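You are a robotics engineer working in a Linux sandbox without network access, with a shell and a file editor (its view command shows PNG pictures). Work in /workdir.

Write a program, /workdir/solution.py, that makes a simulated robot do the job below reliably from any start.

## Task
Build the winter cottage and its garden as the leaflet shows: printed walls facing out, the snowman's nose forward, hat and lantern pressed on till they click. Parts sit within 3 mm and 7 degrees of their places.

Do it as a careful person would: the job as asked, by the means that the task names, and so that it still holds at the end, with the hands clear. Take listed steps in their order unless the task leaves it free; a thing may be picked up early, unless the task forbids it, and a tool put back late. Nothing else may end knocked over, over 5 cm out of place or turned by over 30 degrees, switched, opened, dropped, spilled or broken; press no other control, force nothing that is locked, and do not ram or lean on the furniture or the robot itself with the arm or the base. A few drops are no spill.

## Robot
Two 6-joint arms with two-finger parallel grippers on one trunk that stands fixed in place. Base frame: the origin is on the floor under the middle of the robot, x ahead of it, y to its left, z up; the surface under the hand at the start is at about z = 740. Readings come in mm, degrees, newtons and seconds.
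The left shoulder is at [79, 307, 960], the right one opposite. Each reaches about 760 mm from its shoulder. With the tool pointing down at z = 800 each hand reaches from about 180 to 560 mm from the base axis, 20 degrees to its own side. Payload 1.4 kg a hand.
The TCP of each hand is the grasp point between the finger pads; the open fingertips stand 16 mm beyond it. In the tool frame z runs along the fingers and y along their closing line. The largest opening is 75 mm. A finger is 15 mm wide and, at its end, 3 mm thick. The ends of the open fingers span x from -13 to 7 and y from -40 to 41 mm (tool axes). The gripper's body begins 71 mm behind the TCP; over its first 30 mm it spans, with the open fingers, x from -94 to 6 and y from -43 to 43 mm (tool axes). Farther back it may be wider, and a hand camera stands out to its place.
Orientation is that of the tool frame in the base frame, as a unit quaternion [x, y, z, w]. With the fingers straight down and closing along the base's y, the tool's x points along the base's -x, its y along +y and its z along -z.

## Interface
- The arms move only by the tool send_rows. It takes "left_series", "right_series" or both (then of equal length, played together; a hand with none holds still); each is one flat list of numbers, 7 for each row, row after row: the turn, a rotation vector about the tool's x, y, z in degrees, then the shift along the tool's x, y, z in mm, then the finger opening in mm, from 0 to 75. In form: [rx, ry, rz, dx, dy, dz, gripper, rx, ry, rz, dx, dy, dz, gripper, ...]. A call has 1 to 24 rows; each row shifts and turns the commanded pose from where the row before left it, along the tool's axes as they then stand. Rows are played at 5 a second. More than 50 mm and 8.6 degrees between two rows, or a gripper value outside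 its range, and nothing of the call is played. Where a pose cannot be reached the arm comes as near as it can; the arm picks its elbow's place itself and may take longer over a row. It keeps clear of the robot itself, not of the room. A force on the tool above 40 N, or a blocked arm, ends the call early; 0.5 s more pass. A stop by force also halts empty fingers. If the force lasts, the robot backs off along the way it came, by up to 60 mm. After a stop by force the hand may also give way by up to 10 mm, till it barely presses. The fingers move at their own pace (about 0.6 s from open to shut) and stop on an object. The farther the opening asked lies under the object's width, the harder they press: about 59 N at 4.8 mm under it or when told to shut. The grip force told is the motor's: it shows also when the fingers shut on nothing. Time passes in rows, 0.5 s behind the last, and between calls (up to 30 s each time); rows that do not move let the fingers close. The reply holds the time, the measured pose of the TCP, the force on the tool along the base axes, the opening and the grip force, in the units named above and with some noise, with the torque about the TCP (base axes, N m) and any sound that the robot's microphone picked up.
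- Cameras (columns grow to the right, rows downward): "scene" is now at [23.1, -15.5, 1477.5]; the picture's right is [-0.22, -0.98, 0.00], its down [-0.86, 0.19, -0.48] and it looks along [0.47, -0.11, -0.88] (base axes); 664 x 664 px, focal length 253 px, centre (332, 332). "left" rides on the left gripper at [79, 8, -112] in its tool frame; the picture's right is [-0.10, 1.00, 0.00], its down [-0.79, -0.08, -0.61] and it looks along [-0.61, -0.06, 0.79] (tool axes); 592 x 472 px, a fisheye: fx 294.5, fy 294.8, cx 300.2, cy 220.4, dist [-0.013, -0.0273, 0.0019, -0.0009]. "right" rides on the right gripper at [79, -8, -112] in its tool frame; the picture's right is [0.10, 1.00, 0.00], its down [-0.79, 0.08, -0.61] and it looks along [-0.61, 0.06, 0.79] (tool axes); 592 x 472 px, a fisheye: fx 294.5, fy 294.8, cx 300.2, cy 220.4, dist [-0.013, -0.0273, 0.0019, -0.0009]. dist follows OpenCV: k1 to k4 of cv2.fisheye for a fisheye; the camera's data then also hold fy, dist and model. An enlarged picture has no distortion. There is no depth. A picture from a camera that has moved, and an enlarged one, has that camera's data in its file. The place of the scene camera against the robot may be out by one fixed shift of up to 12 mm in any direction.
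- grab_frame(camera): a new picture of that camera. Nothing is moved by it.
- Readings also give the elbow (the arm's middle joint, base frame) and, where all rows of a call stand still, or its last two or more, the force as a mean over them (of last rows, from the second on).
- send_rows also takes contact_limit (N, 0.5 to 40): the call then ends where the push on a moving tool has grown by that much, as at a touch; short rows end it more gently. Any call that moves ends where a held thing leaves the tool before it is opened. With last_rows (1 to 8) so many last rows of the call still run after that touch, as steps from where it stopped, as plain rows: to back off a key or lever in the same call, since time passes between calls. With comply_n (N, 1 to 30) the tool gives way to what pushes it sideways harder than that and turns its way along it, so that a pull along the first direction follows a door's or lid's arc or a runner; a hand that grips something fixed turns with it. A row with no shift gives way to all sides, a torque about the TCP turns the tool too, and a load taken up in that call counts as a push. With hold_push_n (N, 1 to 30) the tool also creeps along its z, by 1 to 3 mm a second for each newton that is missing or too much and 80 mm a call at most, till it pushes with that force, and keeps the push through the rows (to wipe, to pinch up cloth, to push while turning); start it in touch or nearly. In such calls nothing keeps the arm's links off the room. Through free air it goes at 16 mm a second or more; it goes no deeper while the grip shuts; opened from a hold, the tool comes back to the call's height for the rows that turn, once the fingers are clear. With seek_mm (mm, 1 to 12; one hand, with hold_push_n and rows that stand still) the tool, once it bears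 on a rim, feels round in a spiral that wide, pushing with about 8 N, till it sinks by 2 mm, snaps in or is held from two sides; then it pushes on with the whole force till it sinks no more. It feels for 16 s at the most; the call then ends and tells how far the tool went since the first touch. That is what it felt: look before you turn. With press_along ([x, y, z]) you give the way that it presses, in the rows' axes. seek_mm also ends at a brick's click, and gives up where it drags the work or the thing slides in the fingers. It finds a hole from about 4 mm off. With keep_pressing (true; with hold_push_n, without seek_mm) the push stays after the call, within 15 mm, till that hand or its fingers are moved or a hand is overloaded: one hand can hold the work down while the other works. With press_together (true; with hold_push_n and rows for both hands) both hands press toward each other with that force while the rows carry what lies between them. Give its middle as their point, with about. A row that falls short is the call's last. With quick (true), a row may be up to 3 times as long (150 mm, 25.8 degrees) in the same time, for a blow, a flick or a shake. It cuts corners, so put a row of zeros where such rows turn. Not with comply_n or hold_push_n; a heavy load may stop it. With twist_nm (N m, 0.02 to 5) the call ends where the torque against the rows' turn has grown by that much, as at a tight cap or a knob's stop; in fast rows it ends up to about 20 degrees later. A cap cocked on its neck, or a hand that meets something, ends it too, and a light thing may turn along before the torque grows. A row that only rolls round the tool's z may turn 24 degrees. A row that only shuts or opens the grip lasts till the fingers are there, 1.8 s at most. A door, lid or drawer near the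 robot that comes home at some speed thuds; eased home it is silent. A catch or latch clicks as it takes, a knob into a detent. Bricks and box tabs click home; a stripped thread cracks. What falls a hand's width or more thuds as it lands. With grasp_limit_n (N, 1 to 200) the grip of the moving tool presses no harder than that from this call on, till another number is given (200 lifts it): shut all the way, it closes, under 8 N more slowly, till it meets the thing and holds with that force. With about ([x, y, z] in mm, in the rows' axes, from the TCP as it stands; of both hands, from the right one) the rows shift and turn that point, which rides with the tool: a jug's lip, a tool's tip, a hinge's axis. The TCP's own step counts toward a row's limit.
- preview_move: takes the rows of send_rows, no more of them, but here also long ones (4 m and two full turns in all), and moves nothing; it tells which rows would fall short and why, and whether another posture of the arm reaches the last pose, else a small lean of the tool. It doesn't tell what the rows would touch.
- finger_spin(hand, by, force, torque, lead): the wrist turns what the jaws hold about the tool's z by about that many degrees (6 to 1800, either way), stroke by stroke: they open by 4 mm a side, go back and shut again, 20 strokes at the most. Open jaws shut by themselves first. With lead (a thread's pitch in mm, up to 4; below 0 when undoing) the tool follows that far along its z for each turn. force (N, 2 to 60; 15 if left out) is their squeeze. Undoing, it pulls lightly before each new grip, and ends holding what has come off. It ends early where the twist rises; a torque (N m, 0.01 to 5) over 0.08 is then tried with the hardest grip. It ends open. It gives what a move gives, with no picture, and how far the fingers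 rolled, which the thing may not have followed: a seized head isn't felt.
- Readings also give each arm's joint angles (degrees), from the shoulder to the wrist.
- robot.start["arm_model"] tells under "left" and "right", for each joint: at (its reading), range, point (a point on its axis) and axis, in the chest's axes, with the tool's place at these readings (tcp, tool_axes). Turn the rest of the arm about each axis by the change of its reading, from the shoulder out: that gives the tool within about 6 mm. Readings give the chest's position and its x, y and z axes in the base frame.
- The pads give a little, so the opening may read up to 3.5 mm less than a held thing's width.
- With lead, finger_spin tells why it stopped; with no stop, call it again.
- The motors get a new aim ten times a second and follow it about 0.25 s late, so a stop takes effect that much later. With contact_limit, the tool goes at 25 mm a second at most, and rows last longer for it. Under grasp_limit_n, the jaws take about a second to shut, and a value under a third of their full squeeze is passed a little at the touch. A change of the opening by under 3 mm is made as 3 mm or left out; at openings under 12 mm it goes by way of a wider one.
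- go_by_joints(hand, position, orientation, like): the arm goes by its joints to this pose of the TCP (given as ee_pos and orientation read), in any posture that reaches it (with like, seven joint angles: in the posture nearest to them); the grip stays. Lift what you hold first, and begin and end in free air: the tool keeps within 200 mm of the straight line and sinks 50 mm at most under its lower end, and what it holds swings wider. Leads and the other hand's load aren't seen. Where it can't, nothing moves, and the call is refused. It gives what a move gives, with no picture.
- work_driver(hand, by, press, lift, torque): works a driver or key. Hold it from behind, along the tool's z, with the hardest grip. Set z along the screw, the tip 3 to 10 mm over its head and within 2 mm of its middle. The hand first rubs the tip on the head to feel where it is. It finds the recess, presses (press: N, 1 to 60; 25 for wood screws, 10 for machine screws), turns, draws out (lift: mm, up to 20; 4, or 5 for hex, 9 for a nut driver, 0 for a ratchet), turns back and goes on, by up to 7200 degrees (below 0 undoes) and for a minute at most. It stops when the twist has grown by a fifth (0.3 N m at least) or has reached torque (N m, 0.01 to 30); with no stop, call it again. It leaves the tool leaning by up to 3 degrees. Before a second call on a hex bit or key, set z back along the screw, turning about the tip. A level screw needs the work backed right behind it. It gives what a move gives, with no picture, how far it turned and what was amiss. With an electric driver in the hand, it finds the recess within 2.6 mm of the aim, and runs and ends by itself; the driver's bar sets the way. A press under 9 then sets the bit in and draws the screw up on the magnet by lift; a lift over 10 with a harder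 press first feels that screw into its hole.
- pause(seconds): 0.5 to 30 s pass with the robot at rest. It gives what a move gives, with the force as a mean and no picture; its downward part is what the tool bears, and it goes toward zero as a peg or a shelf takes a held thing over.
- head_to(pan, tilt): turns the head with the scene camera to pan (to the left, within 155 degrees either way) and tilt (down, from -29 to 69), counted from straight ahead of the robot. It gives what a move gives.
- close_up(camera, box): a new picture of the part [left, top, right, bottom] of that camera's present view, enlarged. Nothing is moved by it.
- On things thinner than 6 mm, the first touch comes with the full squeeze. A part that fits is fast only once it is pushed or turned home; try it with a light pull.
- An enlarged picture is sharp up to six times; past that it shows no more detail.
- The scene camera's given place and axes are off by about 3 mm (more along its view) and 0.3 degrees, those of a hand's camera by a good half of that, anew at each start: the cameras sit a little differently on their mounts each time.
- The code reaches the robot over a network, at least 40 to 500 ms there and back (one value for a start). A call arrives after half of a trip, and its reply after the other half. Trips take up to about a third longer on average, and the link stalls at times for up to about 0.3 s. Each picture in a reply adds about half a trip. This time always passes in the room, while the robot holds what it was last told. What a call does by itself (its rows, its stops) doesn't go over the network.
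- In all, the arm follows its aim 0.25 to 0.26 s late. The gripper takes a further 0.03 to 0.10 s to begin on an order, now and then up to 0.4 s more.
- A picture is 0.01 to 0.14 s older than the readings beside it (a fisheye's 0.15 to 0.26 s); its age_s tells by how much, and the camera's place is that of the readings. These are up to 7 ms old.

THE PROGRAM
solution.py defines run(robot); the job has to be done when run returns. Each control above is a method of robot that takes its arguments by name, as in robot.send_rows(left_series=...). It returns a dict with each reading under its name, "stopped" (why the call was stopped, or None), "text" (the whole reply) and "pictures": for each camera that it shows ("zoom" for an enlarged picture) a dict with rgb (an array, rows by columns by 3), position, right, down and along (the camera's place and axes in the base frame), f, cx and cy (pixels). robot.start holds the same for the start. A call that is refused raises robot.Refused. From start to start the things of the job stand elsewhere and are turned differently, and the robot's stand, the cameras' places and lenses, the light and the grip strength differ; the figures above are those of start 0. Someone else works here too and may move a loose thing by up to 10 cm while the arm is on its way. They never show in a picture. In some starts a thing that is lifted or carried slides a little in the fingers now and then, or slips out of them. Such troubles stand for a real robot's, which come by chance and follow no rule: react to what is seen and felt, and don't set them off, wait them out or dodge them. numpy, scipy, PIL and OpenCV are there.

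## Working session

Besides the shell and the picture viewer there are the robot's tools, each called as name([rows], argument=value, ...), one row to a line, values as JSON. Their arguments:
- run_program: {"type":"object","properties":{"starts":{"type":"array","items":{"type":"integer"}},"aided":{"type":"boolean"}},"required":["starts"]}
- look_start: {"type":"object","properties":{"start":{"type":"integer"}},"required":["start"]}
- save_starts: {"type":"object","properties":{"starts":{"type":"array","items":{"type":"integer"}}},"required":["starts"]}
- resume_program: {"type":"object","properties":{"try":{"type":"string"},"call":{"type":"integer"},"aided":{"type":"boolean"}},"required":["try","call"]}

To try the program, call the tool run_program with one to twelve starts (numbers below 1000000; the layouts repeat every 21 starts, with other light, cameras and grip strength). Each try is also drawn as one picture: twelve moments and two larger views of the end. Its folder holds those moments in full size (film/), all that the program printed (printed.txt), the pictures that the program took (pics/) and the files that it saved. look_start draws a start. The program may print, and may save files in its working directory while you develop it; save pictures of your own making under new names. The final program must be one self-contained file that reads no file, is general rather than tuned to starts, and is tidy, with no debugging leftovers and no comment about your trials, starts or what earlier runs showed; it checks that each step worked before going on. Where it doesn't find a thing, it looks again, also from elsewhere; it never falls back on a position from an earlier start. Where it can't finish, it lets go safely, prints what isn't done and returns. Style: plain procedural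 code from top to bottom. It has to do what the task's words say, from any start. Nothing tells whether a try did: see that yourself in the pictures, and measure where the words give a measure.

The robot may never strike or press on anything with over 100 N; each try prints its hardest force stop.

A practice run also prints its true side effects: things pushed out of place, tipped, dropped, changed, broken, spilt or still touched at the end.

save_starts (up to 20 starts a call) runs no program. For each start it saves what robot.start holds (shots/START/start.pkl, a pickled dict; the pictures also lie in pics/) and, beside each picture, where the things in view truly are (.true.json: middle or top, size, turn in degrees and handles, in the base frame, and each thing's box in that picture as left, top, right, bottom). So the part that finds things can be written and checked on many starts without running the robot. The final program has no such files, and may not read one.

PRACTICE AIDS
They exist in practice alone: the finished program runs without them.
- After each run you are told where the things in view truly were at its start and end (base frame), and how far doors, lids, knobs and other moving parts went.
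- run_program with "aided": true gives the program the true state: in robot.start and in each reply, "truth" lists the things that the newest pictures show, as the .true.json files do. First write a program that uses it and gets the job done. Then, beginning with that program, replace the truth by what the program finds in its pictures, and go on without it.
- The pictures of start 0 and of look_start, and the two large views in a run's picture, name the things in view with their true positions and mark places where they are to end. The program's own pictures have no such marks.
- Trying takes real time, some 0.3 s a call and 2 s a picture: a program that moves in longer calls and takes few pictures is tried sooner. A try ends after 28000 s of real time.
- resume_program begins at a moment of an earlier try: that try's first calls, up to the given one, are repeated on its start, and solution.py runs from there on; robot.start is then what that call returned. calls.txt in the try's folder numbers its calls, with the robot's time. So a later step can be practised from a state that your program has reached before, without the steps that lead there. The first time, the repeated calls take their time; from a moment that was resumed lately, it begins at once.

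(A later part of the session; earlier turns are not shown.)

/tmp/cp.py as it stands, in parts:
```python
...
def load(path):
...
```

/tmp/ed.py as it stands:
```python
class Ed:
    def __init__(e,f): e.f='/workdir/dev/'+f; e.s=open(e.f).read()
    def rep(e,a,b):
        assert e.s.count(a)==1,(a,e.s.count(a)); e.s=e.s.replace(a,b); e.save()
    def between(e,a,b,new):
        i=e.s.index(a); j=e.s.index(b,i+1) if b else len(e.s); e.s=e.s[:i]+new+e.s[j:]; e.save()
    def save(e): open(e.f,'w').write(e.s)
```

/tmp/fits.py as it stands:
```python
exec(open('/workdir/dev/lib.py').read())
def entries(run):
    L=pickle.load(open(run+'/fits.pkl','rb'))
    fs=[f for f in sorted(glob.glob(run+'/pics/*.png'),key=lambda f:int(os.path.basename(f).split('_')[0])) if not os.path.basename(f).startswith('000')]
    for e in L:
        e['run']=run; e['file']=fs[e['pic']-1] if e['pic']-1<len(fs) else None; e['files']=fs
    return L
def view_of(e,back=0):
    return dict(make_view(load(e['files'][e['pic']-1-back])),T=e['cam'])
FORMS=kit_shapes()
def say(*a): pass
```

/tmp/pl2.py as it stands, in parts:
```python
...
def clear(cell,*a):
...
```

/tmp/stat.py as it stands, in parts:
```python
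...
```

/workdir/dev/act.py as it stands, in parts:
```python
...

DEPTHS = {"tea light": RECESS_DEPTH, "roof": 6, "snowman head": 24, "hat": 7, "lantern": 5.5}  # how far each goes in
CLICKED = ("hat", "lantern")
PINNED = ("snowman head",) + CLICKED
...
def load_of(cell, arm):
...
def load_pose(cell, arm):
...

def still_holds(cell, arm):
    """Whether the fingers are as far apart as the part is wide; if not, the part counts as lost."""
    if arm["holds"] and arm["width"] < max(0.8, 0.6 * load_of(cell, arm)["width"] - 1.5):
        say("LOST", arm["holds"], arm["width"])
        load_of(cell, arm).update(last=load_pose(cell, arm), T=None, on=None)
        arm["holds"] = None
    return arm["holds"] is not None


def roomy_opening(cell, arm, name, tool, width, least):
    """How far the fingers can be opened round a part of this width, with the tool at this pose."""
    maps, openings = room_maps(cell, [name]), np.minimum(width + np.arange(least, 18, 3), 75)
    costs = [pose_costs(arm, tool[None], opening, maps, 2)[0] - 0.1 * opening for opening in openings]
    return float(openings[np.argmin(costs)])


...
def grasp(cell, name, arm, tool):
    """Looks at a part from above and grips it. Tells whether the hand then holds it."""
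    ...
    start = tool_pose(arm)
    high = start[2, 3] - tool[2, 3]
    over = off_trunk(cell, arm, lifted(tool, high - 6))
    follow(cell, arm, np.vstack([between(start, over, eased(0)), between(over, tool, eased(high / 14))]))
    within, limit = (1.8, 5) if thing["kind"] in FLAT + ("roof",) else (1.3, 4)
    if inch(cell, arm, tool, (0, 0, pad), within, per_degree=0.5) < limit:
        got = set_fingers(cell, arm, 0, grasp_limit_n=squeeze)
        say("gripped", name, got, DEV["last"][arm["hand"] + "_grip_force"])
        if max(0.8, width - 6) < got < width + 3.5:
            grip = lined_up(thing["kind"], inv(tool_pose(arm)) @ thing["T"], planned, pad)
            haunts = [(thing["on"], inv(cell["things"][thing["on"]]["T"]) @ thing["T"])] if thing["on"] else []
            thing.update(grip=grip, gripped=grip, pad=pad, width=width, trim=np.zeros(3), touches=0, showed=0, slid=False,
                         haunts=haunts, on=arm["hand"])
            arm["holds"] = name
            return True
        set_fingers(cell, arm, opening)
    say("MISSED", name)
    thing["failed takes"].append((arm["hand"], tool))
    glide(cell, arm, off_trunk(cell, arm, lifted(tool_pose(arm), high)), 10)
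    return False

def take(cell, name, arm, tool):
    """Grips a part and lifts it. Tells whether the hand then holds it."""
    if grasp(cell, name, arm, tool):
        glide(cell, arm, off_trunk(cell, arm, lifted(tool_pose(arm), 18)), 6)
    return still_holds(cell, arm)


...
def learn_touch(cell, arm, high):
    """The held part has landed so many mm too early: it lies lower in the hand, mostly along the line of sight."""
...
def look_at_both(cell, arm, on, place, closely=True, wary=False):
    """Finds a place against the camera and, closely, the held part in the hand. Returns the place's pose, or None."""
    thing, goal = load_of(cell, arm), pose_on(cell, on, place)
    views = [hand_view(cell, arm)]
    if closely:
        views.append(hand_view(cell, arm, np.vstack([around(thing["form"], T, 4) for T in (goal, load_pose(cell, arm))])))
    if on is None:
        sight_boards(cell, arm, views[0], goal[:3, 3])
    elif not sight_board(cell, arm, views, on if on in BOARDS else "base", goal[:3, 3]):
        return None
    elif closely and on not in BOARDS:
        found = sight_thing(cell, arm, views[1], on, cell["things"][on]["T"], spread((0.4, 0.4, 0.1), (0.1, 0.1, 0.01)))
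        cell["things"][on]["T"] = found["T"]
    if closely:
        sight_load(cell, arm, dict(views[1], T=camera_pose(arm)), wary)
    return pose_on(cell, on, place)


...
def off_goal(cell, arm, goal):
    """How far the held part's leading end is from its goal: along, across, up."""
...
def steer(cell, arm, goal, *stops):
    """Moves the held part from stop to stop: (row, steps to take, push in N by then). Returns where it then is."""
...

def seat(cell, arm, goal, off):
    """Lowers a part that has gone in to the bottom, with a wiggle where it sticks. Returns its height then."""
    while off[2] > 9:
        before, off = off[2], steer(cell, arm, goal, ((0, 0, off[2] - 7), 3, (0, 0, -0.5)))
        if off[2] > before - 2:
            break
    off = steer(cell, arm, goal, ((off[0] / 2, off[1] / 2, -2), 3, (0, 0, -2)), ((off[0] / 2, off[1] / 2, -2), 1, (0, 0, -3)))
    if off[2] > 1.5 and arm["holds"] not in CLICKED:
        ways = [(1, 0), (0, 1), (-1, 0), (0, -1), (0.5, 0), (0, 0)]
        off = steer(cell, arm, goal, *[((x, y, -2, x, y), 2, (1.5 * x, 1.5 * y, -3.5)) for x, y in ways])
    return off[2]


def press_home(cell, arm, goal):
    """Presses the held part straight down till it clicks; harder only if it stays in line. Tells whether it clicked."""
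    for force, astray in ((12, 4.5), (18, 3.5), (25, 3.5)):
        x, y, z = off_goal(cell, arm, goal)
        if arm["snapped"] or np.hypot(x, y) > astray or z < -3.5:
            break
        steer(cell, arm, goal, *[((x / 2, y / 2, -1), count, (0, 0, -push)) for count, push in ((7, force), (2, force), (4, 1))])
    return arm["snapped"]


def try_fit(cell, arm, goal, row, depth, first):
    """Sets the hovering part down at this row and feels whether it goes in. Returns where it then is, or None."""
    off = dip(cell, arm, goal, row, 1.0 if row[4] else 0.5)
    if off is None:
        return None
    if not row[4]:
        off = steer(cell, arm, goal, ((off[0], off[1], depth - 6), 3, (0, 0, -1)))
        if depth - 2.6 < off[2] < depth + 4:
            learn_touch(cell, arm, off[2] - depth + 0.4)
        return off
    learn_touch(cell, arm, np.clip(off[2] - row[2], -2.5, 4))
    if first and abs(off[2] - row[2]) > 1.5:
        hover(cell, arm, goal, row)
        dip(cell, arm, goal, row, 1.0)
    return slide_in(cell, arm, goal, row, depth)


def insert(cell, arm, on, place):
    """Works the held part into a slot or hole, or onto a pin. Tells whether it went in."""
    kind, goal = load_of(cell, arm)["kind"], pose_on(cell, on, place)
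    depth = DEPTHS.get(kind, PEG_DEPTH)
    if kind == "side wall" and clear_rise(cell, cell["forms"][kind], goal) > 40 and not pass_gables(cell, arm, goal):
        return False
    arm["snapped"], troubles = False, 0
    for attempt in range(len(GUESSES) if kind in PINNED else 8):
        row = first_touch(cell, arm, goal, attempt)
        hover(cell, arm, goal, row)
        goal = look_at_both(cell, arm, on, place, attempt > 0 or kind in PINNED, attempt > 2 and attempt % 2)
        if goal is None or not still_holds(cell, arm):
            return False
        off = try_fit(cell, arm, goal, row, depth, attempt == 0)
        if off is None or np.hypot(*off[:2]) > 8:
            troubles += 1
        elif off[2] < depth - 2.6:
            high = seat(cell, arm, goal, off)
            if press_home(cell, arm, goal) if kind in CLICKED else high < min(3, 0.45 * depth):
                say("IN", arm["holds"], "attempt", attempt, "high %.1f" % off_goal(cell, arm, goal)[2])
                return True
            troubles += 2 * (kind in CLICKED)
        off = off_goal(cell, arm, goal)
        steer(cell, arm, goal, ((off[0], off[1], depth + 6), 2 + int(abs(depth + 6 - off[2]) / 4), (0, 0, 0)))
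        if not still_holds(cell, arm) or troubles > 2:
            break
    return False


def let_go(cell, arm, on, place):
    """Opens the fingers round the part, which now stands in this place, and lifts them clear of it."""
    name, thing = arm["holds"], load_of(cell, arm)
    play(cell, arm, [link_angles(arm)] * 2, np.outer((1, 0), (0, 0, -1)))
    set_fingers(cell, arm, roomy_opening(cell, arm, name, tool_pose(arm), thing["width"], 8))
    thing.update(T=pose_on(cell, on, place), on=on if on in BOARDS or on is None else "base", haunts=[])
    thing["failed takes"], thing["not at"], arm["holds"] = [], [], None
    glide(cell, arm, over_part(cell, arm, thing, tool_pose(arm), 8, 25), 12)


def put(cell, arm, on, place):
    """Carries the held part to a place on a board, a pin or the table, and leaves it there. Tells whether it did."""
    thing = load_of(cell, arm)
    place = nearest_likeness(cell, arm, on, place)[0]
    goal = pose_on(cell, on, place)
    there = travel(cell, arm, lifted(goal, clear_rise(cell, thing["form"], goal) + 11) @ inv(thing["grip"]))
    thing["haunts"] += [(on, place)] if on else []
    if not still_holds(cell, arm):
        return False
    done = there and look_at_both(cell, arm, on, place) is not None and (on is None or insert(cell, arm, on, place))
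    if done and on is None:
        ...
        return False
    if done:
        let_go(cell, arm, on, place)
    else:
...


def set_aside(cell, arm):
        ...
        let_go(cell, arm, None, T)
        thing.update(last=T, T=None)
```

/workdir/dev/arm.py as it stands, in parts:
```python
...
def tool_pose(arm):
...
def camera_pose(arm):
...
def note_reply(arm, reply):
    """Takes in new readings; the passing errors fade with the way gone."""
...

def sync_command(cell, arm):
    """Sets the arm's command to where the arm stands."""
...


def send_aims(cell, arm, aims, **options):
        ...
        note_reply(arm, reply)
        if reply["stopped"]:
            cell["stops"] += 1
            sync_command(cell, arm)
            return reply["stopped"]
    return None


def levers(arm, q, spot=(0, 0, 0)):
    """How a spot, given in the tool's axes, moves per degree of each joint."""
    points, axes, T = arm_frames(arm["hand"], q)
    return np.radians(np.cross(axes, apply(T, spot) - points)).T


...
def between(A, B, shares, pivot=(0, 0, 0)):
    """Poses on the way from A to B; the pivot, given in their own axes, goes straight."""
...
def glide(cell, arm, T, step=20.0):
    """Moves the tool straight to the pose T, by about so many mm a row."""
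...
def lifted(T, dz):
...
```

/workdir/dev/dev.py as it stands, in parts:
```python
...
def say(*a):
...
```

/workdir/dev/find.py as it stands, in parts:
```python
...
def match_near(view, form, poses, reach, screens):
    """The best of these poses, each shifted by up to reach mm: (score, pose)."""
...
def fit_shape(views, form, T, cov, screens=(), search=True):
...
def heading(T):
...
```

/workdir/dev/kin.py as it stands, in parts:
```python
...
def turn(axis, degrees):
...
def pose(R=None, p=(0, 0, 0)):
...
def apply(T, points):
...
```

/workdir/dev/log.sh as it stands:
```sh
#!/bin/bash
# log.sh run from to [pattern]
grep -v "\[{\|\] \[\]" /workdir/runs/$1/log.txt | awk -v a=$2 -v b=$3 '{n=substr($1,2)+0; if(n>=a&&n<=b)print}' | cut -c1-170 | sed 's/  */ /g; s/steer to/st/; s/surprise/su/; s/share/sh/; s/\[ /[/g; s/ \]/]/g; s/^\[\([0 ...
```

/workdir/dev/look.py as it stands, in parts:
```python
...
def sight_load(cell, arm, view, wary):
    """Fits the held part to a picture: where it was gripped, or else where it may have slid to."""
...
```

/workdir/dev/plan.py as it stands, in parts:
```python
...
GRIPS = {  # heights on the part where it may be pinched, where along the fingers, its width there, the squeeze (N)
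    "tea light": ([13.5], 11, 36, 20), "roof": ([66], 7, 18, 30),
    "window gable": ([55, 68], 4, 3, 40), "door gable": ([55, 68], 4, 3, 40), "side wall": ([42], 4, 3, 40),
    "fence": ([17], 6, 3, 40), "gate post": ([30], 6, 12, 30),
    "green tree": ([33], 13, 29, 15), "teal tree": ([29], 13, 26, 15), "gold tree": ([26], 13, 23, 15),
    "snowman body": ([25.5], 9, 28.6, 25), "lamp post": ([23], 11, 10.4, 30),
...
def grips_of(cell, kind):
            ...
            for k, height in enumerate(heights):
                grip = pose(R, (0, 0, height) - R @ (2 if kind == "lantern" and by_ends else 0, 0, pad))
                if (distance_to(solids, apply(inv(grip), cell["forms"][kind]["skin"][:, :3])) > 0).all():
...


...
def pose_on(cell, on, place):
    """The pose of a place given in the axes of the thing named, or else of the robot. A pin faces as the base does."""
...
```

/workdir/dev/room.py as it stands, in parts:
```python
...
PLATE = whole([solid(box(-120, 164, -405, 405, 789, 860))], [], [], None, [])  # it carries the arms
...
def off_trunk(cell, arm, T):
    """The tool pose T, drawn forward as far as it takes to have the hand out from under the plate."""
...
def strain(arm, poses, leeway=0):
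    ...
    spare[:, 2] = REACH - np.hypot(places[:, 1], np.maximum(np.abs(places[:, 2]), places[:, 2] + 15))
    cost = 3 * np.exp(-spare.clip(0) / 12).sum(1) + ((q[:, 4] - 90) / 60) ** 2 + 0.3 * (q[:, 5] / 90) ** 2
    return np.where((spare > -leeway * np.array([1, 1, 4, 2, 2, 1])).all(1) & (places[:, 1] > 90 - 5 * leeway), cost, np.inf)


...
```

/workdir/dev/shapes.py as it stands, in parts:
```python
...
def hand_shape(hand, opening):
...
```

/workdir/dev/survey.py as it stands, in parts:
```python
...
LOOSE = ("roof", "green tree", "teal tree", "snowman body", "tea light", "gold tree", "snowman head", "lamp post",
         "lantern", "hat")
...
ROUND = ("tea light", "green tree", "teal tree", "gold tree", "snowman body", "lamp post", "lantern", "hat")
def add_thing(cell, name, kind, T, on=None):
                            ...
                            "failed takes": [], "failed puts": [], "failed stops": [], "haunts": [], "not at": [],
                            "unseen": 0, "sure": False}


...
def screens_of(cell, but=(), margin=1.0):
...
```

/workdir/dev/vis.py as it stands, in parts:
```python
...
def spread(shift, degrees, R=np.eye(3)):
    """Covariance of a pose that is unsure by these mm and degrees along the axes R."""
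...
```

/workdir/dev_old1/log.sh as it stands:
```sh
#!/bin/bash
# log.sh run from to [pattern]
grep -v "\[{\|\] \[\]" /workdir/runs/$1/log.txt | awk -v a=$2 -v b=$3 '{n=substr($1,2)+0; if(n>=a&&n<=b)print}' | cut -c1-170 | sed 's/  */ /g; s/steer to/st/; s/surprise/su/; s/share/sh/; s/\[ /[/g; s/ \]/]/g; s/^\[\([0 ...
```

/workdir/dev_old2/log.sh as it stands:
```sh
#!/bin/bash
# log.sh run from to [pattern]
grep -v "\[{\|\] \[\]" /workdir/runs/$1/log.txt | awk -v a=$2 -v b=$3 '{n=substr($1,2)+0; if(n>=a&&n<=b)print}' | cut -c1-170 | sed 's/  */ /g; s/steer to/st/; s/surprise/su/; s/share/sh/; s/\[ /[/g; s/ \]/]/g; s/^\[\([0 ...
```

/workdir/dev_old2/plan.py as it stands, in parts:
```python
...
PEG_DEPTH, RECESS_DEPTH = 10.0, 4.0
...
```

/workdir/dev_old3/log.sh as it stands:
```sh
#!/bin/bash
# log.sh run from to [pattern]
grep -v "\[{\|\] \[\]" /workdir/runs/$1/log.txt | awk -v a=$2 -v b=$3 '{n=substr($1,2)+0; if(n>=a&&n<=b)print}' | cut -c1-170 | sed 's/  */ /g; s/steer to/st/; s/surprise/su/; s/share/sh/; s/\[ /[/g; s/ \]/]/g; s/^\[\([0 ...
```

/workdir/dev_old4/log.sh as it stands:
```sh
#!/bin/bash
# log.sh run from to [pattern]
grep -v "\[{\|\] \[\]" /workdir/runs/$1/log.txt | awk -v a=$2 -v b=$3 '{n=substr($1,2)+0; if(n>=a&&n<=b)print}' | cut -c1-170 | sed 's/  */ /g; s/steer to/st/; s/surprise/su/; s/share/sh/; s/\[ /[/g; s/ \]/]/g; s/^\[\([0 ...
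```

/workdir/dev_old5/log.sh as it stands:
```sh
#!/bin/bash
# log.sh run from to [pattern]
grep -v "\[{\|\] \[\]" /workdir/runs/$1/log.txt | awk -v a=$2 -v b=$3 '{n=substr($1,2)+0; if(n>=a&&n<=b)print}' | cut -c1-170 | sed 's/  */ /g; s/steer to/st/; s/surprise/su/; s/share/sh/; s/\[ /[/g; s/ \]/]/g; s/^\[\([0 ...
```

```bash
cd /workdir/dev; cat > /tmp/loose.py <<'E'
exec(open('/tmp/fits.py').read())
import re
def cp(run,n):
    ns=[int(f.split('cp_')[1][:-4]) for f in glob.glob(run+'/cp_*.pkl')]
    k=max([m for m in ns if m<=n] or [min(ns)])
    cell=pickle.load(open(run+'/cp_%d.pkl'%k,'rb'))
    cell.update(robot=None,forms=FORMS,grips={})
    for t in cell['things'].values(): t['form']=FORMS[t['kind']]
    return cell
def cases(pattern='029_*'):
    out=[]
    for run in sorted(glob.glob('/workdir/runs/'+pattern)):
        vs={}
        for l in open(run+'/log.txt'):
            m=re.match(r'\[(\d+) \d+s\] vs (.*) true-mine \[(.*)\] tilt (\d+)/(\d+) yaw (-?\d+)/(-?\d+) foot,top \[(.*)\]',l)
            if m: vs.setdefault((int(m[1]),m[2]),[]).append((np.array(m[3].split(),float),int(m[4]),int(m[5]),int(m[6]),np.array(m[8].split(),float)))
        seen=set()
        for e in entries(run):
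            key=(e['n'],e['tag'])
            if e['tag'] in LOOSE and key in vs and key not in seen and e['file'] and 'zoom' in e['file']:
                seen.add(key); d,tt,tm,yaw,ft=vs[key][0]
                form=FORMS[e['tag']]
                foot=apply(e['T'],form['corners'])[:,2].min()+ft[0]
                if tt<2 and abs(foot-740)<2 and np.linalg.norm(d[:2])<25:
                    c=apply(e['T'],form['centre'])+d
                    R=e['T'][:3,:3] if tm<3 else np.eye(3)
                    T=pose(turn('z',heading(e['T']) if tm<3 else 0),(0,0,740)); T[:2,3]=c[:2]-apply(T,form['centre'])[:2]
                    out.append(dict(e,true=T,old=d))
    return out
def setup(e):
    cell=cp(e['run'],e['n']); name=e['tag']
    hand='left' if '_left' in e['files'][e['pic']-2] else 'right'
    wide,close=view_of(e,1),view_of(e)
    wide['wood']=close['wood']=cell['arms'][hand]['wood']
    hs=[(hand_shape(hand,GRIPS[name][2]+15),e['screens'][0][0],1.5),(PLATE,np.eye(4),5)]
    return cell,name,wide,close,hs
E
cat > /tmp/t1.py <<'E'
exec(open('/tmp/loose.py').read())
C=cases(); print(len(C))
rng=np.random.default_rng(0)
res={}
for e in C:
    cell,name,wide,close,hs=setup(e); form=FORMS[name]
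    screens=screens_of(cell,[name])+hs
    T0=pose(None,np.hstack([rng.normal(0,3,2),0]))@e['true']
    T=match_near(wide,form,[match_near(wide,form,[T0],9,screens)[1]],2.4,screens)[1]
    spin=0.1 if name in ROUND else 6
    row=[np.linalg.norm((T-e['true'])[:2,3])]
    cam=spread(0.8,0.25)
    for s,st in ((1,T),(3.5,T),(3.5,T0)):
        f=fit_shape([close],form,st,spread((s,s,0.2),(0.3,0.3,spin))+cam,screens)
        row+=[np.linalg.norm((apply(f['T'],form['centre'])-apply(e['true'],form['centre']))[:2]),f['share']]
    res.setdefault(name,[]).append(row)
    if max(row[3],row[5])>2.2: print(e['run'][-7:],e['n'],name,np.round(row,2))
for n,r in res.items():
    r=np.array(r); print('%-14s'%n,len(r),'med',np.median(r,0).round(2),'max',r.max(0).round(1)[[0,1,3,5]],'minshare',r[:,4].min().round(2))
E
time python3 /tmp/t1.py
```

```text
120
start22 354 green tree [5.35 3.71 0.64 3.42 0.65 3.29 0.65]
start22 385 teal tree [1.57 1.27 0.67 2.91 0.64 2.91 0.63]
start22 401 teal tree [3.94 3.7  0.62 3.63 0.63 2.84 0.65]
start22 412 teal tree [4.53 4.53 0.59 3.84 0.6  3.72 0.59]
start22 442 gold tree [5.46 4.45 0.69 4.37 0.68 4.27 0.67]
start26 94 tea light [3.83 2.36 0.75 2.21 0.77 2.2  0.77]
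start30 414 snowman body [3.82 3.24 0.64 3.16 0.65 3.19 0.64]
start33 45 snowman head [4.48 4.21 0.68 4.2  0.68 4.13 0.68]
start33 313 green tree [4.1  3.15 0.58 2.64 0.6  2.49 0.52]
start33 340 teal tree [4.4  3.08 0.6  3.01 0.63 2.77 0.62]
start33 389 snowman body [4.56 4.34 0.68 3.02 0.7  2.96 0.68]
start36 53 tea light [3.56 2.39 0.71 2.31 0.71 2.26 0.73]
start36 301 roof [2.83 2.62 0.84 2.62 0.84 2.62 0.84]
start36 331 green tree [2.13 2.26 0.67 2.08 0.6  2.24 0.66]
start36 593 lamp post [1.41 2.21 0.66 2.23 0.66 2.24 0.67]
start37 53 tea light [1.53 2.21 0.78 2.24 0.77 2.25 0.77]
start37 219 roof [2.83 2.53 0.85 2.59 0.85 2.61 0.85]
start37 263 green tree [3.77 2.54 0.53 2.31 0.53 1.77 0.54]
start38 45 snowman head [6.13 6.27 0.61 6.35 0.58 6.19 0.57]
start38 636 gold tree [8.89 8.48 0.63 4.85 0.6  4.63 0.61]
start39 47 snowman head [2.64 2.88 0.85 2.88 0.85 2.86 0.85]
start39 291 green tree [7.86 6.92 0.54 2.65 0.62 2.52 0.62]
start39 353 teal tree [5.1  4.08 0.59 4.02 0.61 3.8  0.57]
start39 436 lamp post [5.71 3.33 0.72 3.15 0.66 2.9  0.66]
start39 560 snowman head [13.44 13.52  0.38 17.13  0.38  2.74  0.4 ]
start39 572 snowman head [2.4  2.82 0.82 2.82 0.82 2.82 0.82]
start39 575 snowman head [ 6.62  6.63  0.42 10.42  0.41  5.67  0.44]
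start39 602 snowman head [8.33 7.54 0.71 7.55 0.7  7.47 0.71]
start39 605 snowman head [4.38 2.42 0.68 2.32 0.7  2.28 0.69]
start49 70 snowman head [2.89 4.64 0.65 4.77 0.67 4.66 0.66]
start49 402 snowman body [2.29 2.47 0.7  2.5  0.71 2.47 0.7 ]
start49 620 snowman head [4.89 5.43 0.65 5.42 0.65 5.43 0.66]
start52 347 teal tree [4.43 3.73 0.47 3.32 0.48 3.28 0.48]
snowman head   32 med [1.46 1.27 0.83 1.29 0.82 1.29 0.82] max [13.4 13.5 17.1  7.5] minshare 0.38
tea light      16 med [2.43 1.42 0.79 1.29 0.8  1.27 0.78] max [6.6 2.4 2.3 2.3] minshare 0.69
roof           12 med [2.34 1.34 0.85 1.32 0.85 1.31 0.85] max [3.  2.6 2.6 2.6] minshare 0.68
green tree     13 med [3.77 2.54 0.58 2.06 0.6  1.82 0.6 ] max [10.3  8.5  3.4  3.3] minshare 0.53
teal tree      12 med [3.56 1.93 0.6  2.41 0.61 2.34 0.6 ] max [5.1 4.5 4.  3.8] minshare 0.48
gold tree      16 med [2.51 1.88 0.59 1.67 0.62 1.42 0.61] max [8.9 8.5 4.9 4.6] minshare 0.48
snowman body   14 med [1.71 1.54 0.72 1.7  0.72 1.81 0.72] max [4.6 4.3 3.2 3.2] minshare 0.65
lamp post      5 med [2.91 2.21 0.68 1.18 0.67 1.31 0.67] max [8.1 3.9 3.1 2.9] minshare 0.66
real	0m27.587s
user	0m25.688s
sys	0m1.429s
```

```bash
cd /workdir/dev; grep -n "lantern\|lamp post" ../dev_old5/shapes.py dev_old5/shapes.py 2>/dev/null | cut -c1-200; for s in 22 30 33 37 39 49; do echo == $s; a=$(grep "CHECKPOINT lantern" ../runs/029_start$s/log.txt | sed 's/^\[\([0-9]*\).*/\1/'); b=$(grep "CHECKPOINT snowman head" ../runs/029_start$s/log.txt | sed 's/^\[\([0-9]*\).*/\1/'); ./log.sh 029_start$s $a $b "dip|st \[|touch|IN|snap" | sed 's/ *\[[-0-9. ]*,[^]]*\] [0-9.]*$//; s/ trim.*//; s/dip to \[[^]]*\] off/dip/; s/st \[[^]]* \([-0-9.]*\)\] off/st\1/' | cut -d' ' -f2- | tr '\n' ';' | cut -c1-900; echo; done
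```

```text
../dev_old5/shapes.py:8:HOLES = {"green tree": (-94, 56), "teal tree": (94, 56), "gold tree": (-78, -16), "lamp post": (-38, -38),
../dev_old5/shapes.py:158:        "lamp post": turned_shape([(tube(9, 0, 13), "black"), ([(5.2, 13), (5.2, 25), (3.3, 30)], "black"),
../dev_old5/shapes.py:163:        "lantern": turned_shape([(tube(7, 0, 9), "yellow"), ([(7, 9), (7.8, 14)], "yellow"),
../dev_old5/shapes.py:191:    for name in ("green tree", "teal tree", "gold tree", "snowman body", "lamp post"):
../dev_old5/shapes.py:193:    for name, on, height in (("lantern", "lamp post", 64.5), ("snowman head", "snowman body", 39.5),
== 22
CHECKPOINT lantern cpu 65 MB 227;dip [-1.1 -1. 0.2];st-0.5 [-0.7 -0.5 -0.4];st-2. [1.8 0.8 -0.9];st-1. [1.9 -1.3 0.6];TEXT heard: snap;st-1. [0.6 -1.7 -1.7];IN lantern attempt 0 high -1.7;CHECKPOINT snowman head cpu 70 MB 227;

== 30
CHECKPOINT lantern cpu 39 MB 224;dip [-2.6 0. -0.];st-0.5 [-2. -0.3 0.5];st-2. [-1.5 -1. -0.6];st-1. [0.6 1.8 0.1];TEXT heard: snap;st-1. [2.1 0.9 -1.4];IN lantern attempt 0 high -1.4;CHECKPOINT snowman head cpu 40 MB 224;

== 33
CHECKPOINT lantern cpu 46 MB 225;dip [1.1 -1.6 5.3];st-0.5 [5.2 -2.3 5.2];touch 0.1;st11.5 [7. -2.5 14.9];dip [0.8 1.6 4.7];st-0.5 [5.7 0.5 4.7];touch -0.4;st11.5 [7.6 -1.1 14.7];dip [-1.4 0.5 0.7];st-0.5 [-0.3 -0.2 0.3];st-2. [2.2 1.3 -0.3];st-1. [1.7 -0.1 1.2];TEXT heard: snap;st-1. [1.7 1.7 -0.9];IN lantern attempt 2 high -0.9;CHECKPOINT snowman head cpu 49 MB 225;

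== 37
CHECKPOINT lantern cpu 47 MB 235;st-2 [1.5 -1.7 0.4];dip [-2.6 0.8 -1.3];st-0.5 [-2.2 1.8 -0.2];st-2. [-0.7 1.1 -2.6];TEXT heard: snap;st-1. [-1.6 1.9 -1.7];IN lantern attempt 0 high -1.7;CHECKPOINT snowman head cpu 58 MB 235;

== 39
CHECKPOINT lantern cpu 48 MB 226;st-2 [0.5 -1.3 -1.];dip [-0.1 0.1 2.9];st-0.5 [2.3 1. 2.6];st-2. [4.5 -0.7 2.1];st11.5 [5.3 -3.6 13.5];dip [-0.5 -1. 3.3];st-0.5 [3.9 -2.3 2.8];st-2. [6.4 -2.6 2.3];st11.5 [7.7 -6. 15.7];st-2 [3.8 -3.7 -0.7];dip [-0.8 -0.2 3.];st-0.5 [2.5 0. 3.];touch -2.1;st11.5 [2.2 -1.2 12.8];dip [-2.6 0.2 0.4];st-0.5 [-2.5 0.6 -0.7];st-2. [-0.8 0.5 -1.6];st-1. [0.2 -1.3 -0.1];TEXT heard: snap;st-1. [-0.1 0.2 -2.];IN lantern attempt 1 high -2.0;CHECKPOINT snowman head cpu 61 MB 226;

== 49
CHECKPOINT lantern cpu 48 MB 239;st-2 [0.7 1.5 -2.2];dip [-0.3 1.4 4.6];st-0.5 [3. 2.6 4.8];touch -0.3;st11.5 [3.2 2.8 13.6];dip [0.2 -0. 4.2];st-0.5 [4.8 -0.4 4.];touch -1.1;st11.5 [6. 1. 12.4];dip [0.7 0.6 3.7];st-0.5 [4.5 1.7 4.];touch -1.1;st11.5 [4.6 0.7 12.9];dip [-4.3 0.2 -1.7];st-0.5 [-8.2 -1.7 -3.9];st11.5 [-6.3 -0.4 15.2];dip [0. 0.6 3.6];st-0.5 [4.5 0.7 3.9];touch -1.2;st11.5 [6.4 0.3 15.4];dip [-4. -1.4 -2.8];st-0.5 [-10.4 -0.9 -6.5];st11.5 [-10.5 -1.3 12.7];dip [-1.2 0.7 3.5];st-0.5 [1.5 0.8 3.6];touch -1.5;st11.5 [2.9 0.3 14.4];dip [-2.1 -0.5 -1.2];st-0.5 [-6.2 -3.2 -4.4];st-2. [-16.4 -1. -19.5];st11.5 [-17. -1.3 12.2];st-2 [1.4 -0.3 -0.1];dip [-2.2 0.2 0.3];st-0.5 [-2.3 -0.1 -0.2];st-2. [0.7 -0.8 -0.8];st-1. [0.7 -0.2 1.];TEXT heard: snap;st-1. [-3.5 0.6 -6.2];IN lantern attempt 0 high -6.2;CHECKPOINT snowman head cpu 67 MB 239;
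```

```bash
cd /workdir/dev; python3 /tmp/stat.py 029 | tail -22; sed -n '/^def wrist_place/,/^def best_joints/p' kin.py | head -50; grep -n "^REACH\|^JOINT_RANGE" kin.py
```

```text
0 28 grasps 3 missed [('33', 179, 'window gable')] | puts 3 retry 1 gave [('29', 349, 'side wall 2'), ('33', 121, 'door gable')]
28 35 grasps 4 missed [] | puts 1 retry 0 gave [('30', 802, 'fence 3')]
35 45 grasps 19 missed [('37', 434, 'lantern'), ('38', 531, 'teal tree 0.')] | puts 7 retry 5 gave []
45 60 grasps 43 missed [('32', 646, 'fence 1'), ('36', 551, 'snowman body'), ('36', 559, 'snowman body'), ('37', 250, 'green tree')] | puts 28 retry 4 gave [('38', 295, 'side wall 2')]
60 90 grasps 88 missed [('22', 391, 'teal tree'), ('22', 406, 'teal tree'), ('26', 67, 'hat 0.0 44.0'), ('26', 537, 'hat 0.0 27.9'), ('29', 574, 'snowman body'), ('36', 907, 'green tree')] | puts 128 retry 15 gave [('29', 856, 'lamp post')]
90 180 grasps 150 missed [('29', 608, 'lamp post 3.')] | puts 97 retry 22 gave [('29', 766, 'lamp post'), ('39', 517, 'lantern'), ('49', 577, 'lantern')]
def wrist_place(hand, T):
    """Tool poses as: first joint, reach and height of the fourth joint, its pitch, fifth and sixth joint."""
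    s = SIDE[hand]
    wrist = T[..., :3, 3] - 44 * T[..., :3, 0] - 166.3 * T[..., :3, 2] - (60, 300 * s, 960)
    azimuth = np.arctan2(wrist[..., 1], wrist[..., 0])
    c, n = np.cos(azimuth)[..., None], np.sin(azimuth)[..., None]
    out, aside, up = c * T[..., 0, :3] + n * T[..., 1, :3], c * T[..., 1, :3] - n * T[..., 0, :3], T[..., 2, :3]
    pitch = np.arctan2(out[..., 2], up[..., 2]) % (2 * np.pi)
    hinge = np.cos(pitch)[..., None] * out - np.sin(pitch)[..., None] * up
    return np.stack([np.degrees(-s * azimuth), np.hypot(wrist[..., 0], wrist[..., 1]) - 20 - 74 * np.sin(pitch),
                     wrist[..., 2] - 74 * np.cos(pitch), np.degrees(pitch),
                     np.degrees(np.arccos(np.clip(-s * aside[..., 2], -1, 1))),
                     np.degrees(np.arctan2(s * hinge[..., 1], hinge[..., 0]))], -1)


def joints_at(place):
    """Joint angles, elbow up, for such a place; one that is too far is drawn in at the same height."""
    q1, r, h, pitch, q5, q6 = np.moveaxis(place, -1, 0)
    r = np.minimum(r, np.sqrt(np.maximum((REACH + 2) ** 2 - h * h, 1)))
    c = np.clip((r * r + h * h - UPPER ** 2 - FORE ** 2) / (2 * UPPER * FORE), -1, 1)
    q2 = np.degrees(np.arctan2(r, h) - np.arctan2(FORE * np.sqrt(1 - c * c), UPPER + FORE * c))
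    q3 = np.degrees(np.arccos(c) + BEND)
    return np.stack([q1, q2, q3, pitch - q2 - q3, q5, q6], -1)


def inverse(hand, T):
    return joints_at(wrist_place(hand, T))


def read_pose(reply, hand):
    return pose(Rotation.from_quat(reply[hand + "_orientation"]).as_matrix(), reply[hand + "_ee_pos"])


def read_joints(reply, hand):
    return np.array(reply[hand + "_joint angles"], float)[[0, 1, 3, 4, 5, 6]]


def best_joints(reply, hand):
6:JOINT_RANGE = np.array([[-148, 173], [-88, 118], [2, 175], [-88, 88], [2, 178], [-118, 118.0]])
8:REACH = 512.0
```

```bash
cd /workdir/dev; ./log.sh 029_start36 327 425 "plan|vs|LOST|STOP|MISS|BAD|TEXT|grip|IN|check|fit green" | cut -c1-130 | awk 'NR<40'; echo; ./log.sh 029_start36 880 935 "plan|vs green|search|LOST|STOP|MISS|other|BAD|TEXT|grip|IN|inch|ASTR" | cut -c1-150
```

```text
327 CHECKPOINT green tree cpu 31 MB 230
327 plan green tree right goal 4.5 [-6. 7. 156. -18. 87. -5.]
331 fit green tree sh 0.50 n 191 col 0.64 su 1.6 d [-1.1 -1.1 -0.1] [-0.1 0. -0.]
331 vs green tree true-mine [-1.8 -0.9 -0.5] tilt 0/0 yaw 42/-0 foot,top [0.1 0.]
334 gripped green tree 26.7 12.9
339 vs green tree true-mine [-3.6 -0.5 1.6] tilt 0/0 yaw 40/-3 foot,top [1.1 1.1]
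339 vs green tree true-mine [-0.5 -0.7 0.9] tilt 0/4 yaw 40/-3 foot,top [0.9 0.4]
353 vs green tree true-mine [-1.5 0.4 5.6] tilt 5/5 yaw 40/-2 foot,top [4.7 7.3]
353 vs green tree true-mine [-0.2 0.4 5.1] tilt 5/5 yaw 40/-2 foot,top [4.2 6.7]
358 IN green tree attempt 1 high 2.6
365 fit green tree sh 0.36 n 165 col 0.62 su 4.0 d [1.4 -0.7 5.6] [0.8 1.2 -0.]
365 vs green tree true-mine [16.9 -0. -4.1] tilt 25/1 yaw 43/-92 foot,top [-9.3 0.4]
365 check green tree shift 5.8 angle 1.5 True
371 fit green tree sh 0.36 n 175 col 0.23 su 2.0 d [-0.5 0.6 -2.8] [-0.5 -0.3 -0.]
371 vs green tree true-mine [18.7 -1.3 4.3] tilt 25/1 yaw 43/-92 foot,top [-1.1 8.8]
375 fit green tree sh 0.37 n 179 col 0.26 su 2.1 d [-0.6 0.3 -2.9] [-0.2 -0.4 -0.]
375 vs green tree true-mine [18.9 -1. 4.4] tilt 25/0 yaw 43/-92 foot,top [-1. 8.9]
379 fit green tree sh 0.36 n 187 col 0.63 su 3.0 d [0.6 -2.2 2.7] [2.3 0.5 -0.]
379 vs green tree true-mine [17.7 1.5 -1.2] tilt 25/2 yaw 43/-92 foot,top [-6.4 3.3]
379 check green tree shift 3.6 angle 2.3 True
379 BAD green tree 2
379 plan green tree left goal 2.0 [26. 57. 64. 33. 79. -24.]
383 fit green tree sh 0.31 n 164 col 0.33 su 1.2 d [-0.8 0.1 -0.1] [-0.2 -0.4 -0.]
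383 vs green tree true-mine [18.5 1.4 -1.1] tilt 25/2 yaw 43/-92 foot,top [-6.4 3.4]
383 plan green tree left goal 3.7 [30. 63. 52. 44. 103. 25.]
386 fit green tree sh 0.44 n 164 col 0.62 su 1.5 d [0.5 1.2 0.1] [-1.3 0.5 0.]
386 vs green tree true-mine [17.2 0.3 -1.4] tilt 25/1 yaw 43/-92 foot,top [-6.7 3.1]
391 gripped green tree 26.0 11.9
398 vs green tree true-mine [16.9 -4.5 0.4] tilt 24/1 yaw 33/-102 foot,top [-5. 4.9]
398 vs green tree true-mine [19.5 -5.3 1.1] tilt 24/7 yaw 33/-102 foot,top [-3.6 6.]
404 IN green tree attempt 0 high -1.1
405 STOPPED stopped in row 2 (left hand): the held thing left the tool; the commanded pose is now the measured one
410 fit green tree sh 0.27 n 164 col 0.15 su 1.5 d [0.1 -1.2 0.8] [1.4 -0. -0.]
410 vs green tree true-mine [53.1 -13.4 -35.3] tilt 117/1 yaw 99/-92 foot,top [-28.6 -41.8]
413 fit green tree sh 0.32 n 180 col 0.11 su 2.0 d [-0.3 0.3 -3.] [-0.3 -0.1 -0.]
413 vs green tree true-mine [53.6 -15. -31.5] tilt 117/0 yaw 99/-92 foot,top [-25. -38.]
417 fit green tree sh 0.31 n 176 col 0.05 su 2.0 d [0.2 0.5 -2.8] [-0.4 -0. 0.]
417 vs green tree true-mine [53.1 -15.2 -31.7] tilt 117/0 yaw 99/-92 foot,top [-25.1 -38.2]
423 fit green tree sh 0.28 n 169 col 0.10 su 2.7 d [-0.9 1.8 -2.4] [-1.9 -0.8 -0.]

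880 CHECKPOINT review cpu 75 MB 230
892 search green tree None 0.14 [579.2 31.74 758.02] None
895 search green tree [552.44 45.18 740.] 0.2 [591.39 30.83 759.54] None
899 vs green tree true-mine [-19.4 13.6 10.6] tilt 116/100 yaw 99/175 foot,top [-19.8 32.7]
899 other green tree 0.09 against 0.32 [38. 80. 100.]
899 plan green tree left None 37.9 [22. 81. 24. 48. 80. 27.]
901 ASTRAY left wanted [24.2 71.6 35. 41.8 82.9 31.4] off [-0. 0.8 1. 1.5 -0.4 0.4] 21.1
905 vs green tree true-mine [-10. 5.9 3.2] tilt 107/100 yaw 89/171 foot,top [-21.2 18.3]
905 other green tree 0.23 against 0.30 [9. 6. 7.]
906 STOPPED stopped in row 6 (left hand): the force on the tool passed its limit at 40 N (the readings are from after the stop); the commanded pose is
907 inch 14.11 [-9.1 9.1 5.8 0.4 0.7 0.2]
907 MISSED green tree
908 STOPPED stopped in row 6 (left hand): the force on the tool passed its limit at 40 N (the readings are from after the stop); the commanded pose is
909 plan green tree left None 41.7 [22. 82. 24. 44. 80. 24.]
910 STOPPED stopped in row 5 (left hand): the force on the tool passed its limit at 40 N (the readings are from after the stop); the commanded pose is
912 STOPPED stopped in row 5 (left hand): the force on the tool passed its limit at 40 N (the readings are from after the stop); the commanded pose is
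914 STOPPED stopped in row 5 (left hand): the force on the tool passed its limit at 40 N (the readings are from after the stop); the commanded pose is
915 plan green tree left None 47.7 [22. 82. 24. 44. 80. 24.]
918 vs green tree true-mine [-13.9 -3.8 2.9] tilt 106/100 yaw 78/168 foot,top [-20.5 17.9]
918 other green tree 0.29 against 0.26 [6. 9. 11.]
919 inch 2.38 [1.8 -0.1 1.5 -0. -0.2 0.]
920 inch 4.73 [1.5 -0.6 4.4 -0.1 -0.1 0.1] asked [0. 0. 0. 0.51 0. 0.26] got [0.05 -0.33 -0. 0.32 0.01 0.2]
921 inch 1.35 [0.1 0.2 1.3 -0. -0. 0.] asked [0. 0.43 0. 0. 0. -0.11] got [-0.03 0.07 0.49 -0.26 -0.1 -0.19]
922 gripped green tree 26.9 11.2
927 vs green tree true-mine [-4.7 8.6 1.5] tilt 112/97 yaw -7/7 foot,top [-21.1 17.6]
927 vs green tree true-mine [-5.3 10.3 -1.1] tilt 112/105 yaw -7/16 foot,top [-21.1 11.4]
932 plan green tree left goal 10.3 [45. 54. 97. 59. 116. -38.]
```

```bash
cd /workdir/dev; ./log.sh 029_start29 160 215 "plan|vs|LOST|STOP|TEXT|grip|IN|search" | cut -c1-150; sed -n '176,184p' ../runs/029_start29/calls.txt | tr '\n' ';'; grep -l "left the tool" ../runs/0[0-2]*/log.txt ../runs/0[0-2]*/printed.txt 2>/dev/null | tr '\n' ' '; ls ../runs | cut -c1-3 | uniq -c | tr '\n' ' '; cd ../runs/029_start29; python3 ../../dev/sheet.py 2 640 $(ls pics/*_scene.png | sed -n '3p') film/$(ls film | tail -1)
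```

```text
162 vs side wall 1 true-mine [-0. 0.1 -0.3] tilt 6/6 yaw 82/82 foot,top [-0.4 -0.5]
166 IN side wall 1 attempt 1 high -0.1
169 plan side wall 1 right goal 3.2 [41. 43. 86. 36. 77. -39.]
175 vs side wall 1 true-mine [-0.4 -0.2 0.6] tilt 0/0 yaw 82/82 foot,top [-0.1 0.3]
178 gripped side wall 1 2.0 52.6
180 STOPPED stopped in row 14 (right hand): the held thing left the tool; the commanded pose is now the measured one
180 TEXT heard: thud
182 LOST side wall 1 0.0
185 vs side wall 1 true-mine [-61.3 71.6 -22.2] tilt 90/1 yaw 83/-8 foot,top [10.2 -53.6]
189 vs side wall 1 true-mine [-61.5 69.9 -22.3] tilt 90/5 yaw 83/-8 foot,top [10. -53.6]
193 vs side wall 1 true-mine [32.2 -48.8 -22.3] tilt 90/3 yaw 83/82 foot,top [10. -53.6]
199 vs side wall 1 true-mine [33.8 -49.3 -22.4] tilt 90/0 yaw 83/82 foot,top [9.9 -53.8]
208 search side wall 1 None 0.09 [144.3 56.63 741.26] None
213 search side wall 1 [398.27 12.8 740.] 0.15 [150.05 -61.64 740.94] None
215 search side wall 1 [390. 77.16 740.] 0.0 None None
176 445.0 s send_rows;177 447.0 s send_rows;178 448.6 s send_rows;179 451.4 s send_rows;180 455.7 s send_rows;181 456.8 s go_by_joints;182 462.5 s send_rows;183 467.4 s send_rows;184 467.9 s grab_frame;../runs/029_start29/log.txt ../runs/029_start36/log.txt ../runs/029_start38/log.txt ../runs/029_start39/log.txt ../runs/013_start9/printed.txt       1 002       1 003       8 004       1 005       1 006       1 007       4 008       1 009      12 010       1 011       8 012       5 013       4 014       6 015       1 016       1 017       1 018       4 019       3 020       1 021       6 022       1 023       1 024       4 025       1 026       1 027       6 028      12 029 
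```

View /workdir/pics/a.png

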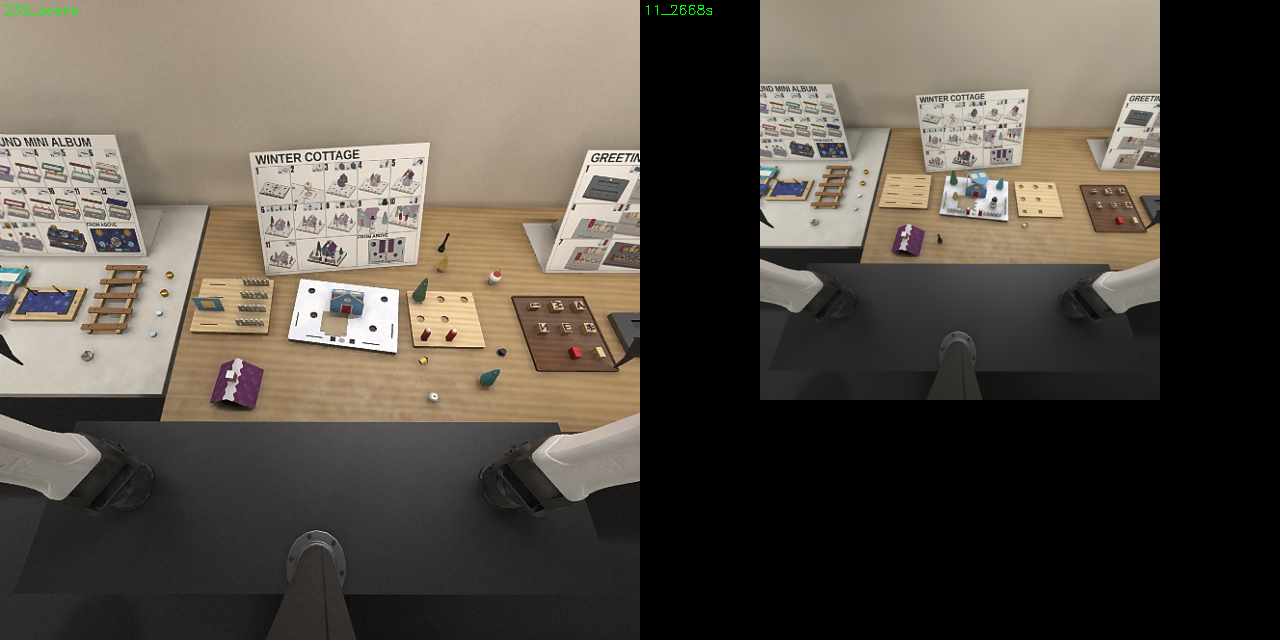

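```bash
cd /workdir/dev; python3 - <<'E'
import sys; sys.path.insert(0,'/workdir/dev')
from ed import Ed
e=Ed('arm.py')
e.rep('''def sync_command(cell, arm):''','''class Dropped(Exception):
    """The part that a hand held has left it."""


def sync_command(cell, arm):''')
e.rep('''        if reply["stopped"]:
            cell["stops"] += 1
            sync_command(cell, arm)
            return reply["stopped"]
    return None
''','''        if reply["stopped"]:
            sync_command(cell, arm)
            if "left the tool" in reply["stopped"]:
                note_reply(arm, cell["robot"].pause(seconds=1.5))
            else:
                cell["stops"] += 1
        if arm["holds"] and arm["opening"] == 0 and arm["width"] < 1.2:
            raise Dropped
        if reply["stopped"]:
            return reply["stopped"]
    return None
''')

e=Ed('act.py')
e.between('def still_holds','def roomy_opening','')
e.rep('''DEPTHS = {"tea light": RECESS_DEPTH, "roof": 6, "snowman head": 24, "hat": 7, "lantern": 5.5}''','''DEPTHS = {"tea light": RECESS_DEPTH, "roof": 6, "snowman head": 24, "hat": 7, "lantern": 6}''')
e.rep('''        if max(0.8, width - 6) < got < width + 3.5:''','''        if max(1.3, width - 3.3 - 0.02 * width) < got < width + 3.5:''')
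e.rep('''            thing.update(grip=grip, gripped=grip, pad=pad, width=width, trim=np.zeros(3), touches=0, showed=0, slid=False,
                         haunts=haunts, on=arm["hand"])''','''            thing.update(grip=grip, gripped=grip, pad=pad, width=width, pinched=got, trim=np.zeros(3), touches=0, showed=0,
                         slid=False, haunts=haunts, on=arm["hand"])''')
e.rep('''    if grasp(cell, name, arm, tool):
        glide(cell, arm, off_trunk(cell, arm, lifted(tool_pose(arm), 18)), 6)
    return still_holds(cell, arm)
''','''    if grasp(cell, name, arm, tool):
        glide(cell, arm, off_trunk(cell, arm, lifted(tool_pose(arm), 18)), 6)
    return arm["holds"] is not None
''')
e.rep('''        sight_load(cell, arm, dict(views[1], T=camera_pose(arm)), wary)''','''        sight_load(cell, arm, dict(views[1], T=camera_pose(arm)), wary or abs(arm["width"] - thing["pinched"]) > 0.8)''')
e.between('def seat(','def press_home','''def seat(cell, arm, goal, off):
    """Lowers a part that has gone in to the bottom, with a wiggle where it sticks. Returns where it then is."""
    wiggles = 0
    while wiggles < 2 and np.hypot(*off[:2]) < 8:
        before, (x, y), z = off[2], off[:2] / 2, max(off[2] - 7, -2)
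        if before > 7:
            off = steer(cell, arm, goal, ((0, 0, z), 3, (0, 0, -0.5)))
        else:
            off = steer(cell, arm, goal, ((x, y, -2), 3, (0, 0, -2)), ((x, y, -2), 1, (0, 0, -3)))
            if off[2] < 1.5 or arm["holds"] in CLICKED:
                break
        if off[2] > before - 2 or before <= 7:
            ways, z = [(1, 0), (0, 1), (-1, 0), (0, -1), (0.5, 0), (0, 0)], max(off[2] - 5, -2)
            off = steer(cell, arm, goal, *[((x, y, z, x, y), 2, (1.5 * x, 1.5 * y, -3)) for x, y in ways])
            wiggles += 1 + (off[2] < 1.5)
    return off


''')
e.rep('''        if depth - 2.6 < off[2] < depth + 4:
            learn_touch(cell, arm, off[2] - depth + 0.4)''','''        if not entered(cell, arm, off) and off[2] < depth + 4:
            learn_touch(cell, arm, off[2] - depth + (1.2 if arm["holds"] in PINNED else 0.4))''')
e.rep('''def try_fit(''','''def entered(cell, arm, off):
    """Whether the held part has sunk past the rim of its slot or hole, or the tip of its pin."""
    kind = load_of(cell, arm)["kind"]
    return off[2] < DEPTHS.get(kind, PEG_DEPTH) - (3.3 if kind in PINNED else 2.6)


def try_fit(''')
e.between('''        if goal is None or not still_holds(cell, arm):''','def let_go','''        if goal is None:
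            return False
        off = try_fit(cell, arm, goal, row, depth, attempt == 0)
        if off is None or np.hypot(*off[:2]) > (5.5 if kind in PINNED and entered(cell, arm, off) else 8):
            troubles += 1
        elif entered(cell, arm, off):
            off = seat(cell, arm, goal, off)
            if press_home(cell, arm, goal) if kind in CLICKED else off[2] < min(2.5, 0.45 * depth) and np.hypot(*off[:2]) < 5:
                say("IN", arm["holds"], "attempt", attempt, "high %.1f" % off_goal(cell, arm, goal)[2])
                return True
            troubles += 1 + (kind in CLICKED)
        off = off_goal(cell, arm, goal)
        steer(cell, arm, goal, ((off[0], off[1], depth + 6), 2 + int(abs(depth + 6 - off[2]) / 4), (0, 0, 0)))
        if troubles > 2:
            break
    return False


''')
e.rep('''    thing["haunts"] += [(on, place)] if on else []
    if not still_holds(cell, arm):
        return False
''','''    thing["haunts"] = [(on, place)] if on else []
''')
e.rep('''    if not still_holds(cell, arm):
        return False
    if done:''','''    if done:''')
e.rep('''        thing.update(last=T, T=None)
''','''        thing.update(last=T, T=None, fallen=True)


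def note_drop(cell):
    """Notes where a part has left a hand, and lifts the hand clear. Near a slot or hole the part may have stuck in it."""
    for arm in cell["arms"].values():
        if arm["holds"]:
            thing, last = load_of(cell, arm), load_pose(cell, arm)
            say("LOST", arm["holds"], arm["width"], last[:3, 3])
            haunts = [haunt for haunt in thing["haunts"] if np.linalg.norm((pose_on(cell, *haunt) - last)[:3, 3]) < 30]
            thing.update(last=last, T=None, on=None, haunts=haunts, fallen=True)
            arm["holds"] = None
            glide(cell, arm, off_trunk(cell, arm, lifted(tool_pose(arm), 40)), 12)
''')

e=Ed('plan.py')
e.rep('''    "green tree": ([33], 13, 29, 15), "teal tree": ([29], 13, 26, 15), "gold tree": ([26], 13, 23, 15),''',
'''    "green tree": ([32], 14, 28.4, 22), "teal tree": ([28], 14, 25.4, 22), "gold tree": ([25], 14, 23, 22),''')
e.rep('''(2 if kind == "lantern" and by_ends else 0, 0, pad)''','''(2 * (pad > 12.5), 0, pad)''')
e=Ed('room.py')
e.rep('''    cost = 3 * np.exp(-spare.clip(0) / 12).sum(1)''','''    cost = np.exp(-spare.clip(0) / 12) @ (3, 3, 10, 3, 3, 3)''')
e=Ed('survey.py')
e.rep('''"unseen": 0, "sure": False}''','''"unseen": 0, "sure": False, "fallen": False}''')
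E
grep -n "still_holds" *.py | grep -v "^e[0-9]"; grep -n "width" plan.py | head -20
```

```text
5:GRIPS = {  # heights on the part where it may be pinched, where along the fingers, its width there, the squeeze (N)
23:    """With the tool at this pose in a part's axes: the heights for it, where along the fingers, the width, the squeeze."""
42:            heights, pad, width, _ = hold_of(kind, R)
43:            solids = hand_shape("right", width + 3)["solids"]
44:            by_ends = width != GRIPS[kind][2]
62:    widths = np.array([hold_of(kind, grip)[2] for grip in grips])
65:        for width in set(widths):
66:            some = poses[widths == width]
67:            costs[k, widths == width] = pose_costs(cell["arms"][hand], some.reshape(-1, 4, 4),
68:                                                   min(width + gap - 1.5 * leeway, 75), maps, leeway).reshape(some.shape[:2])
```

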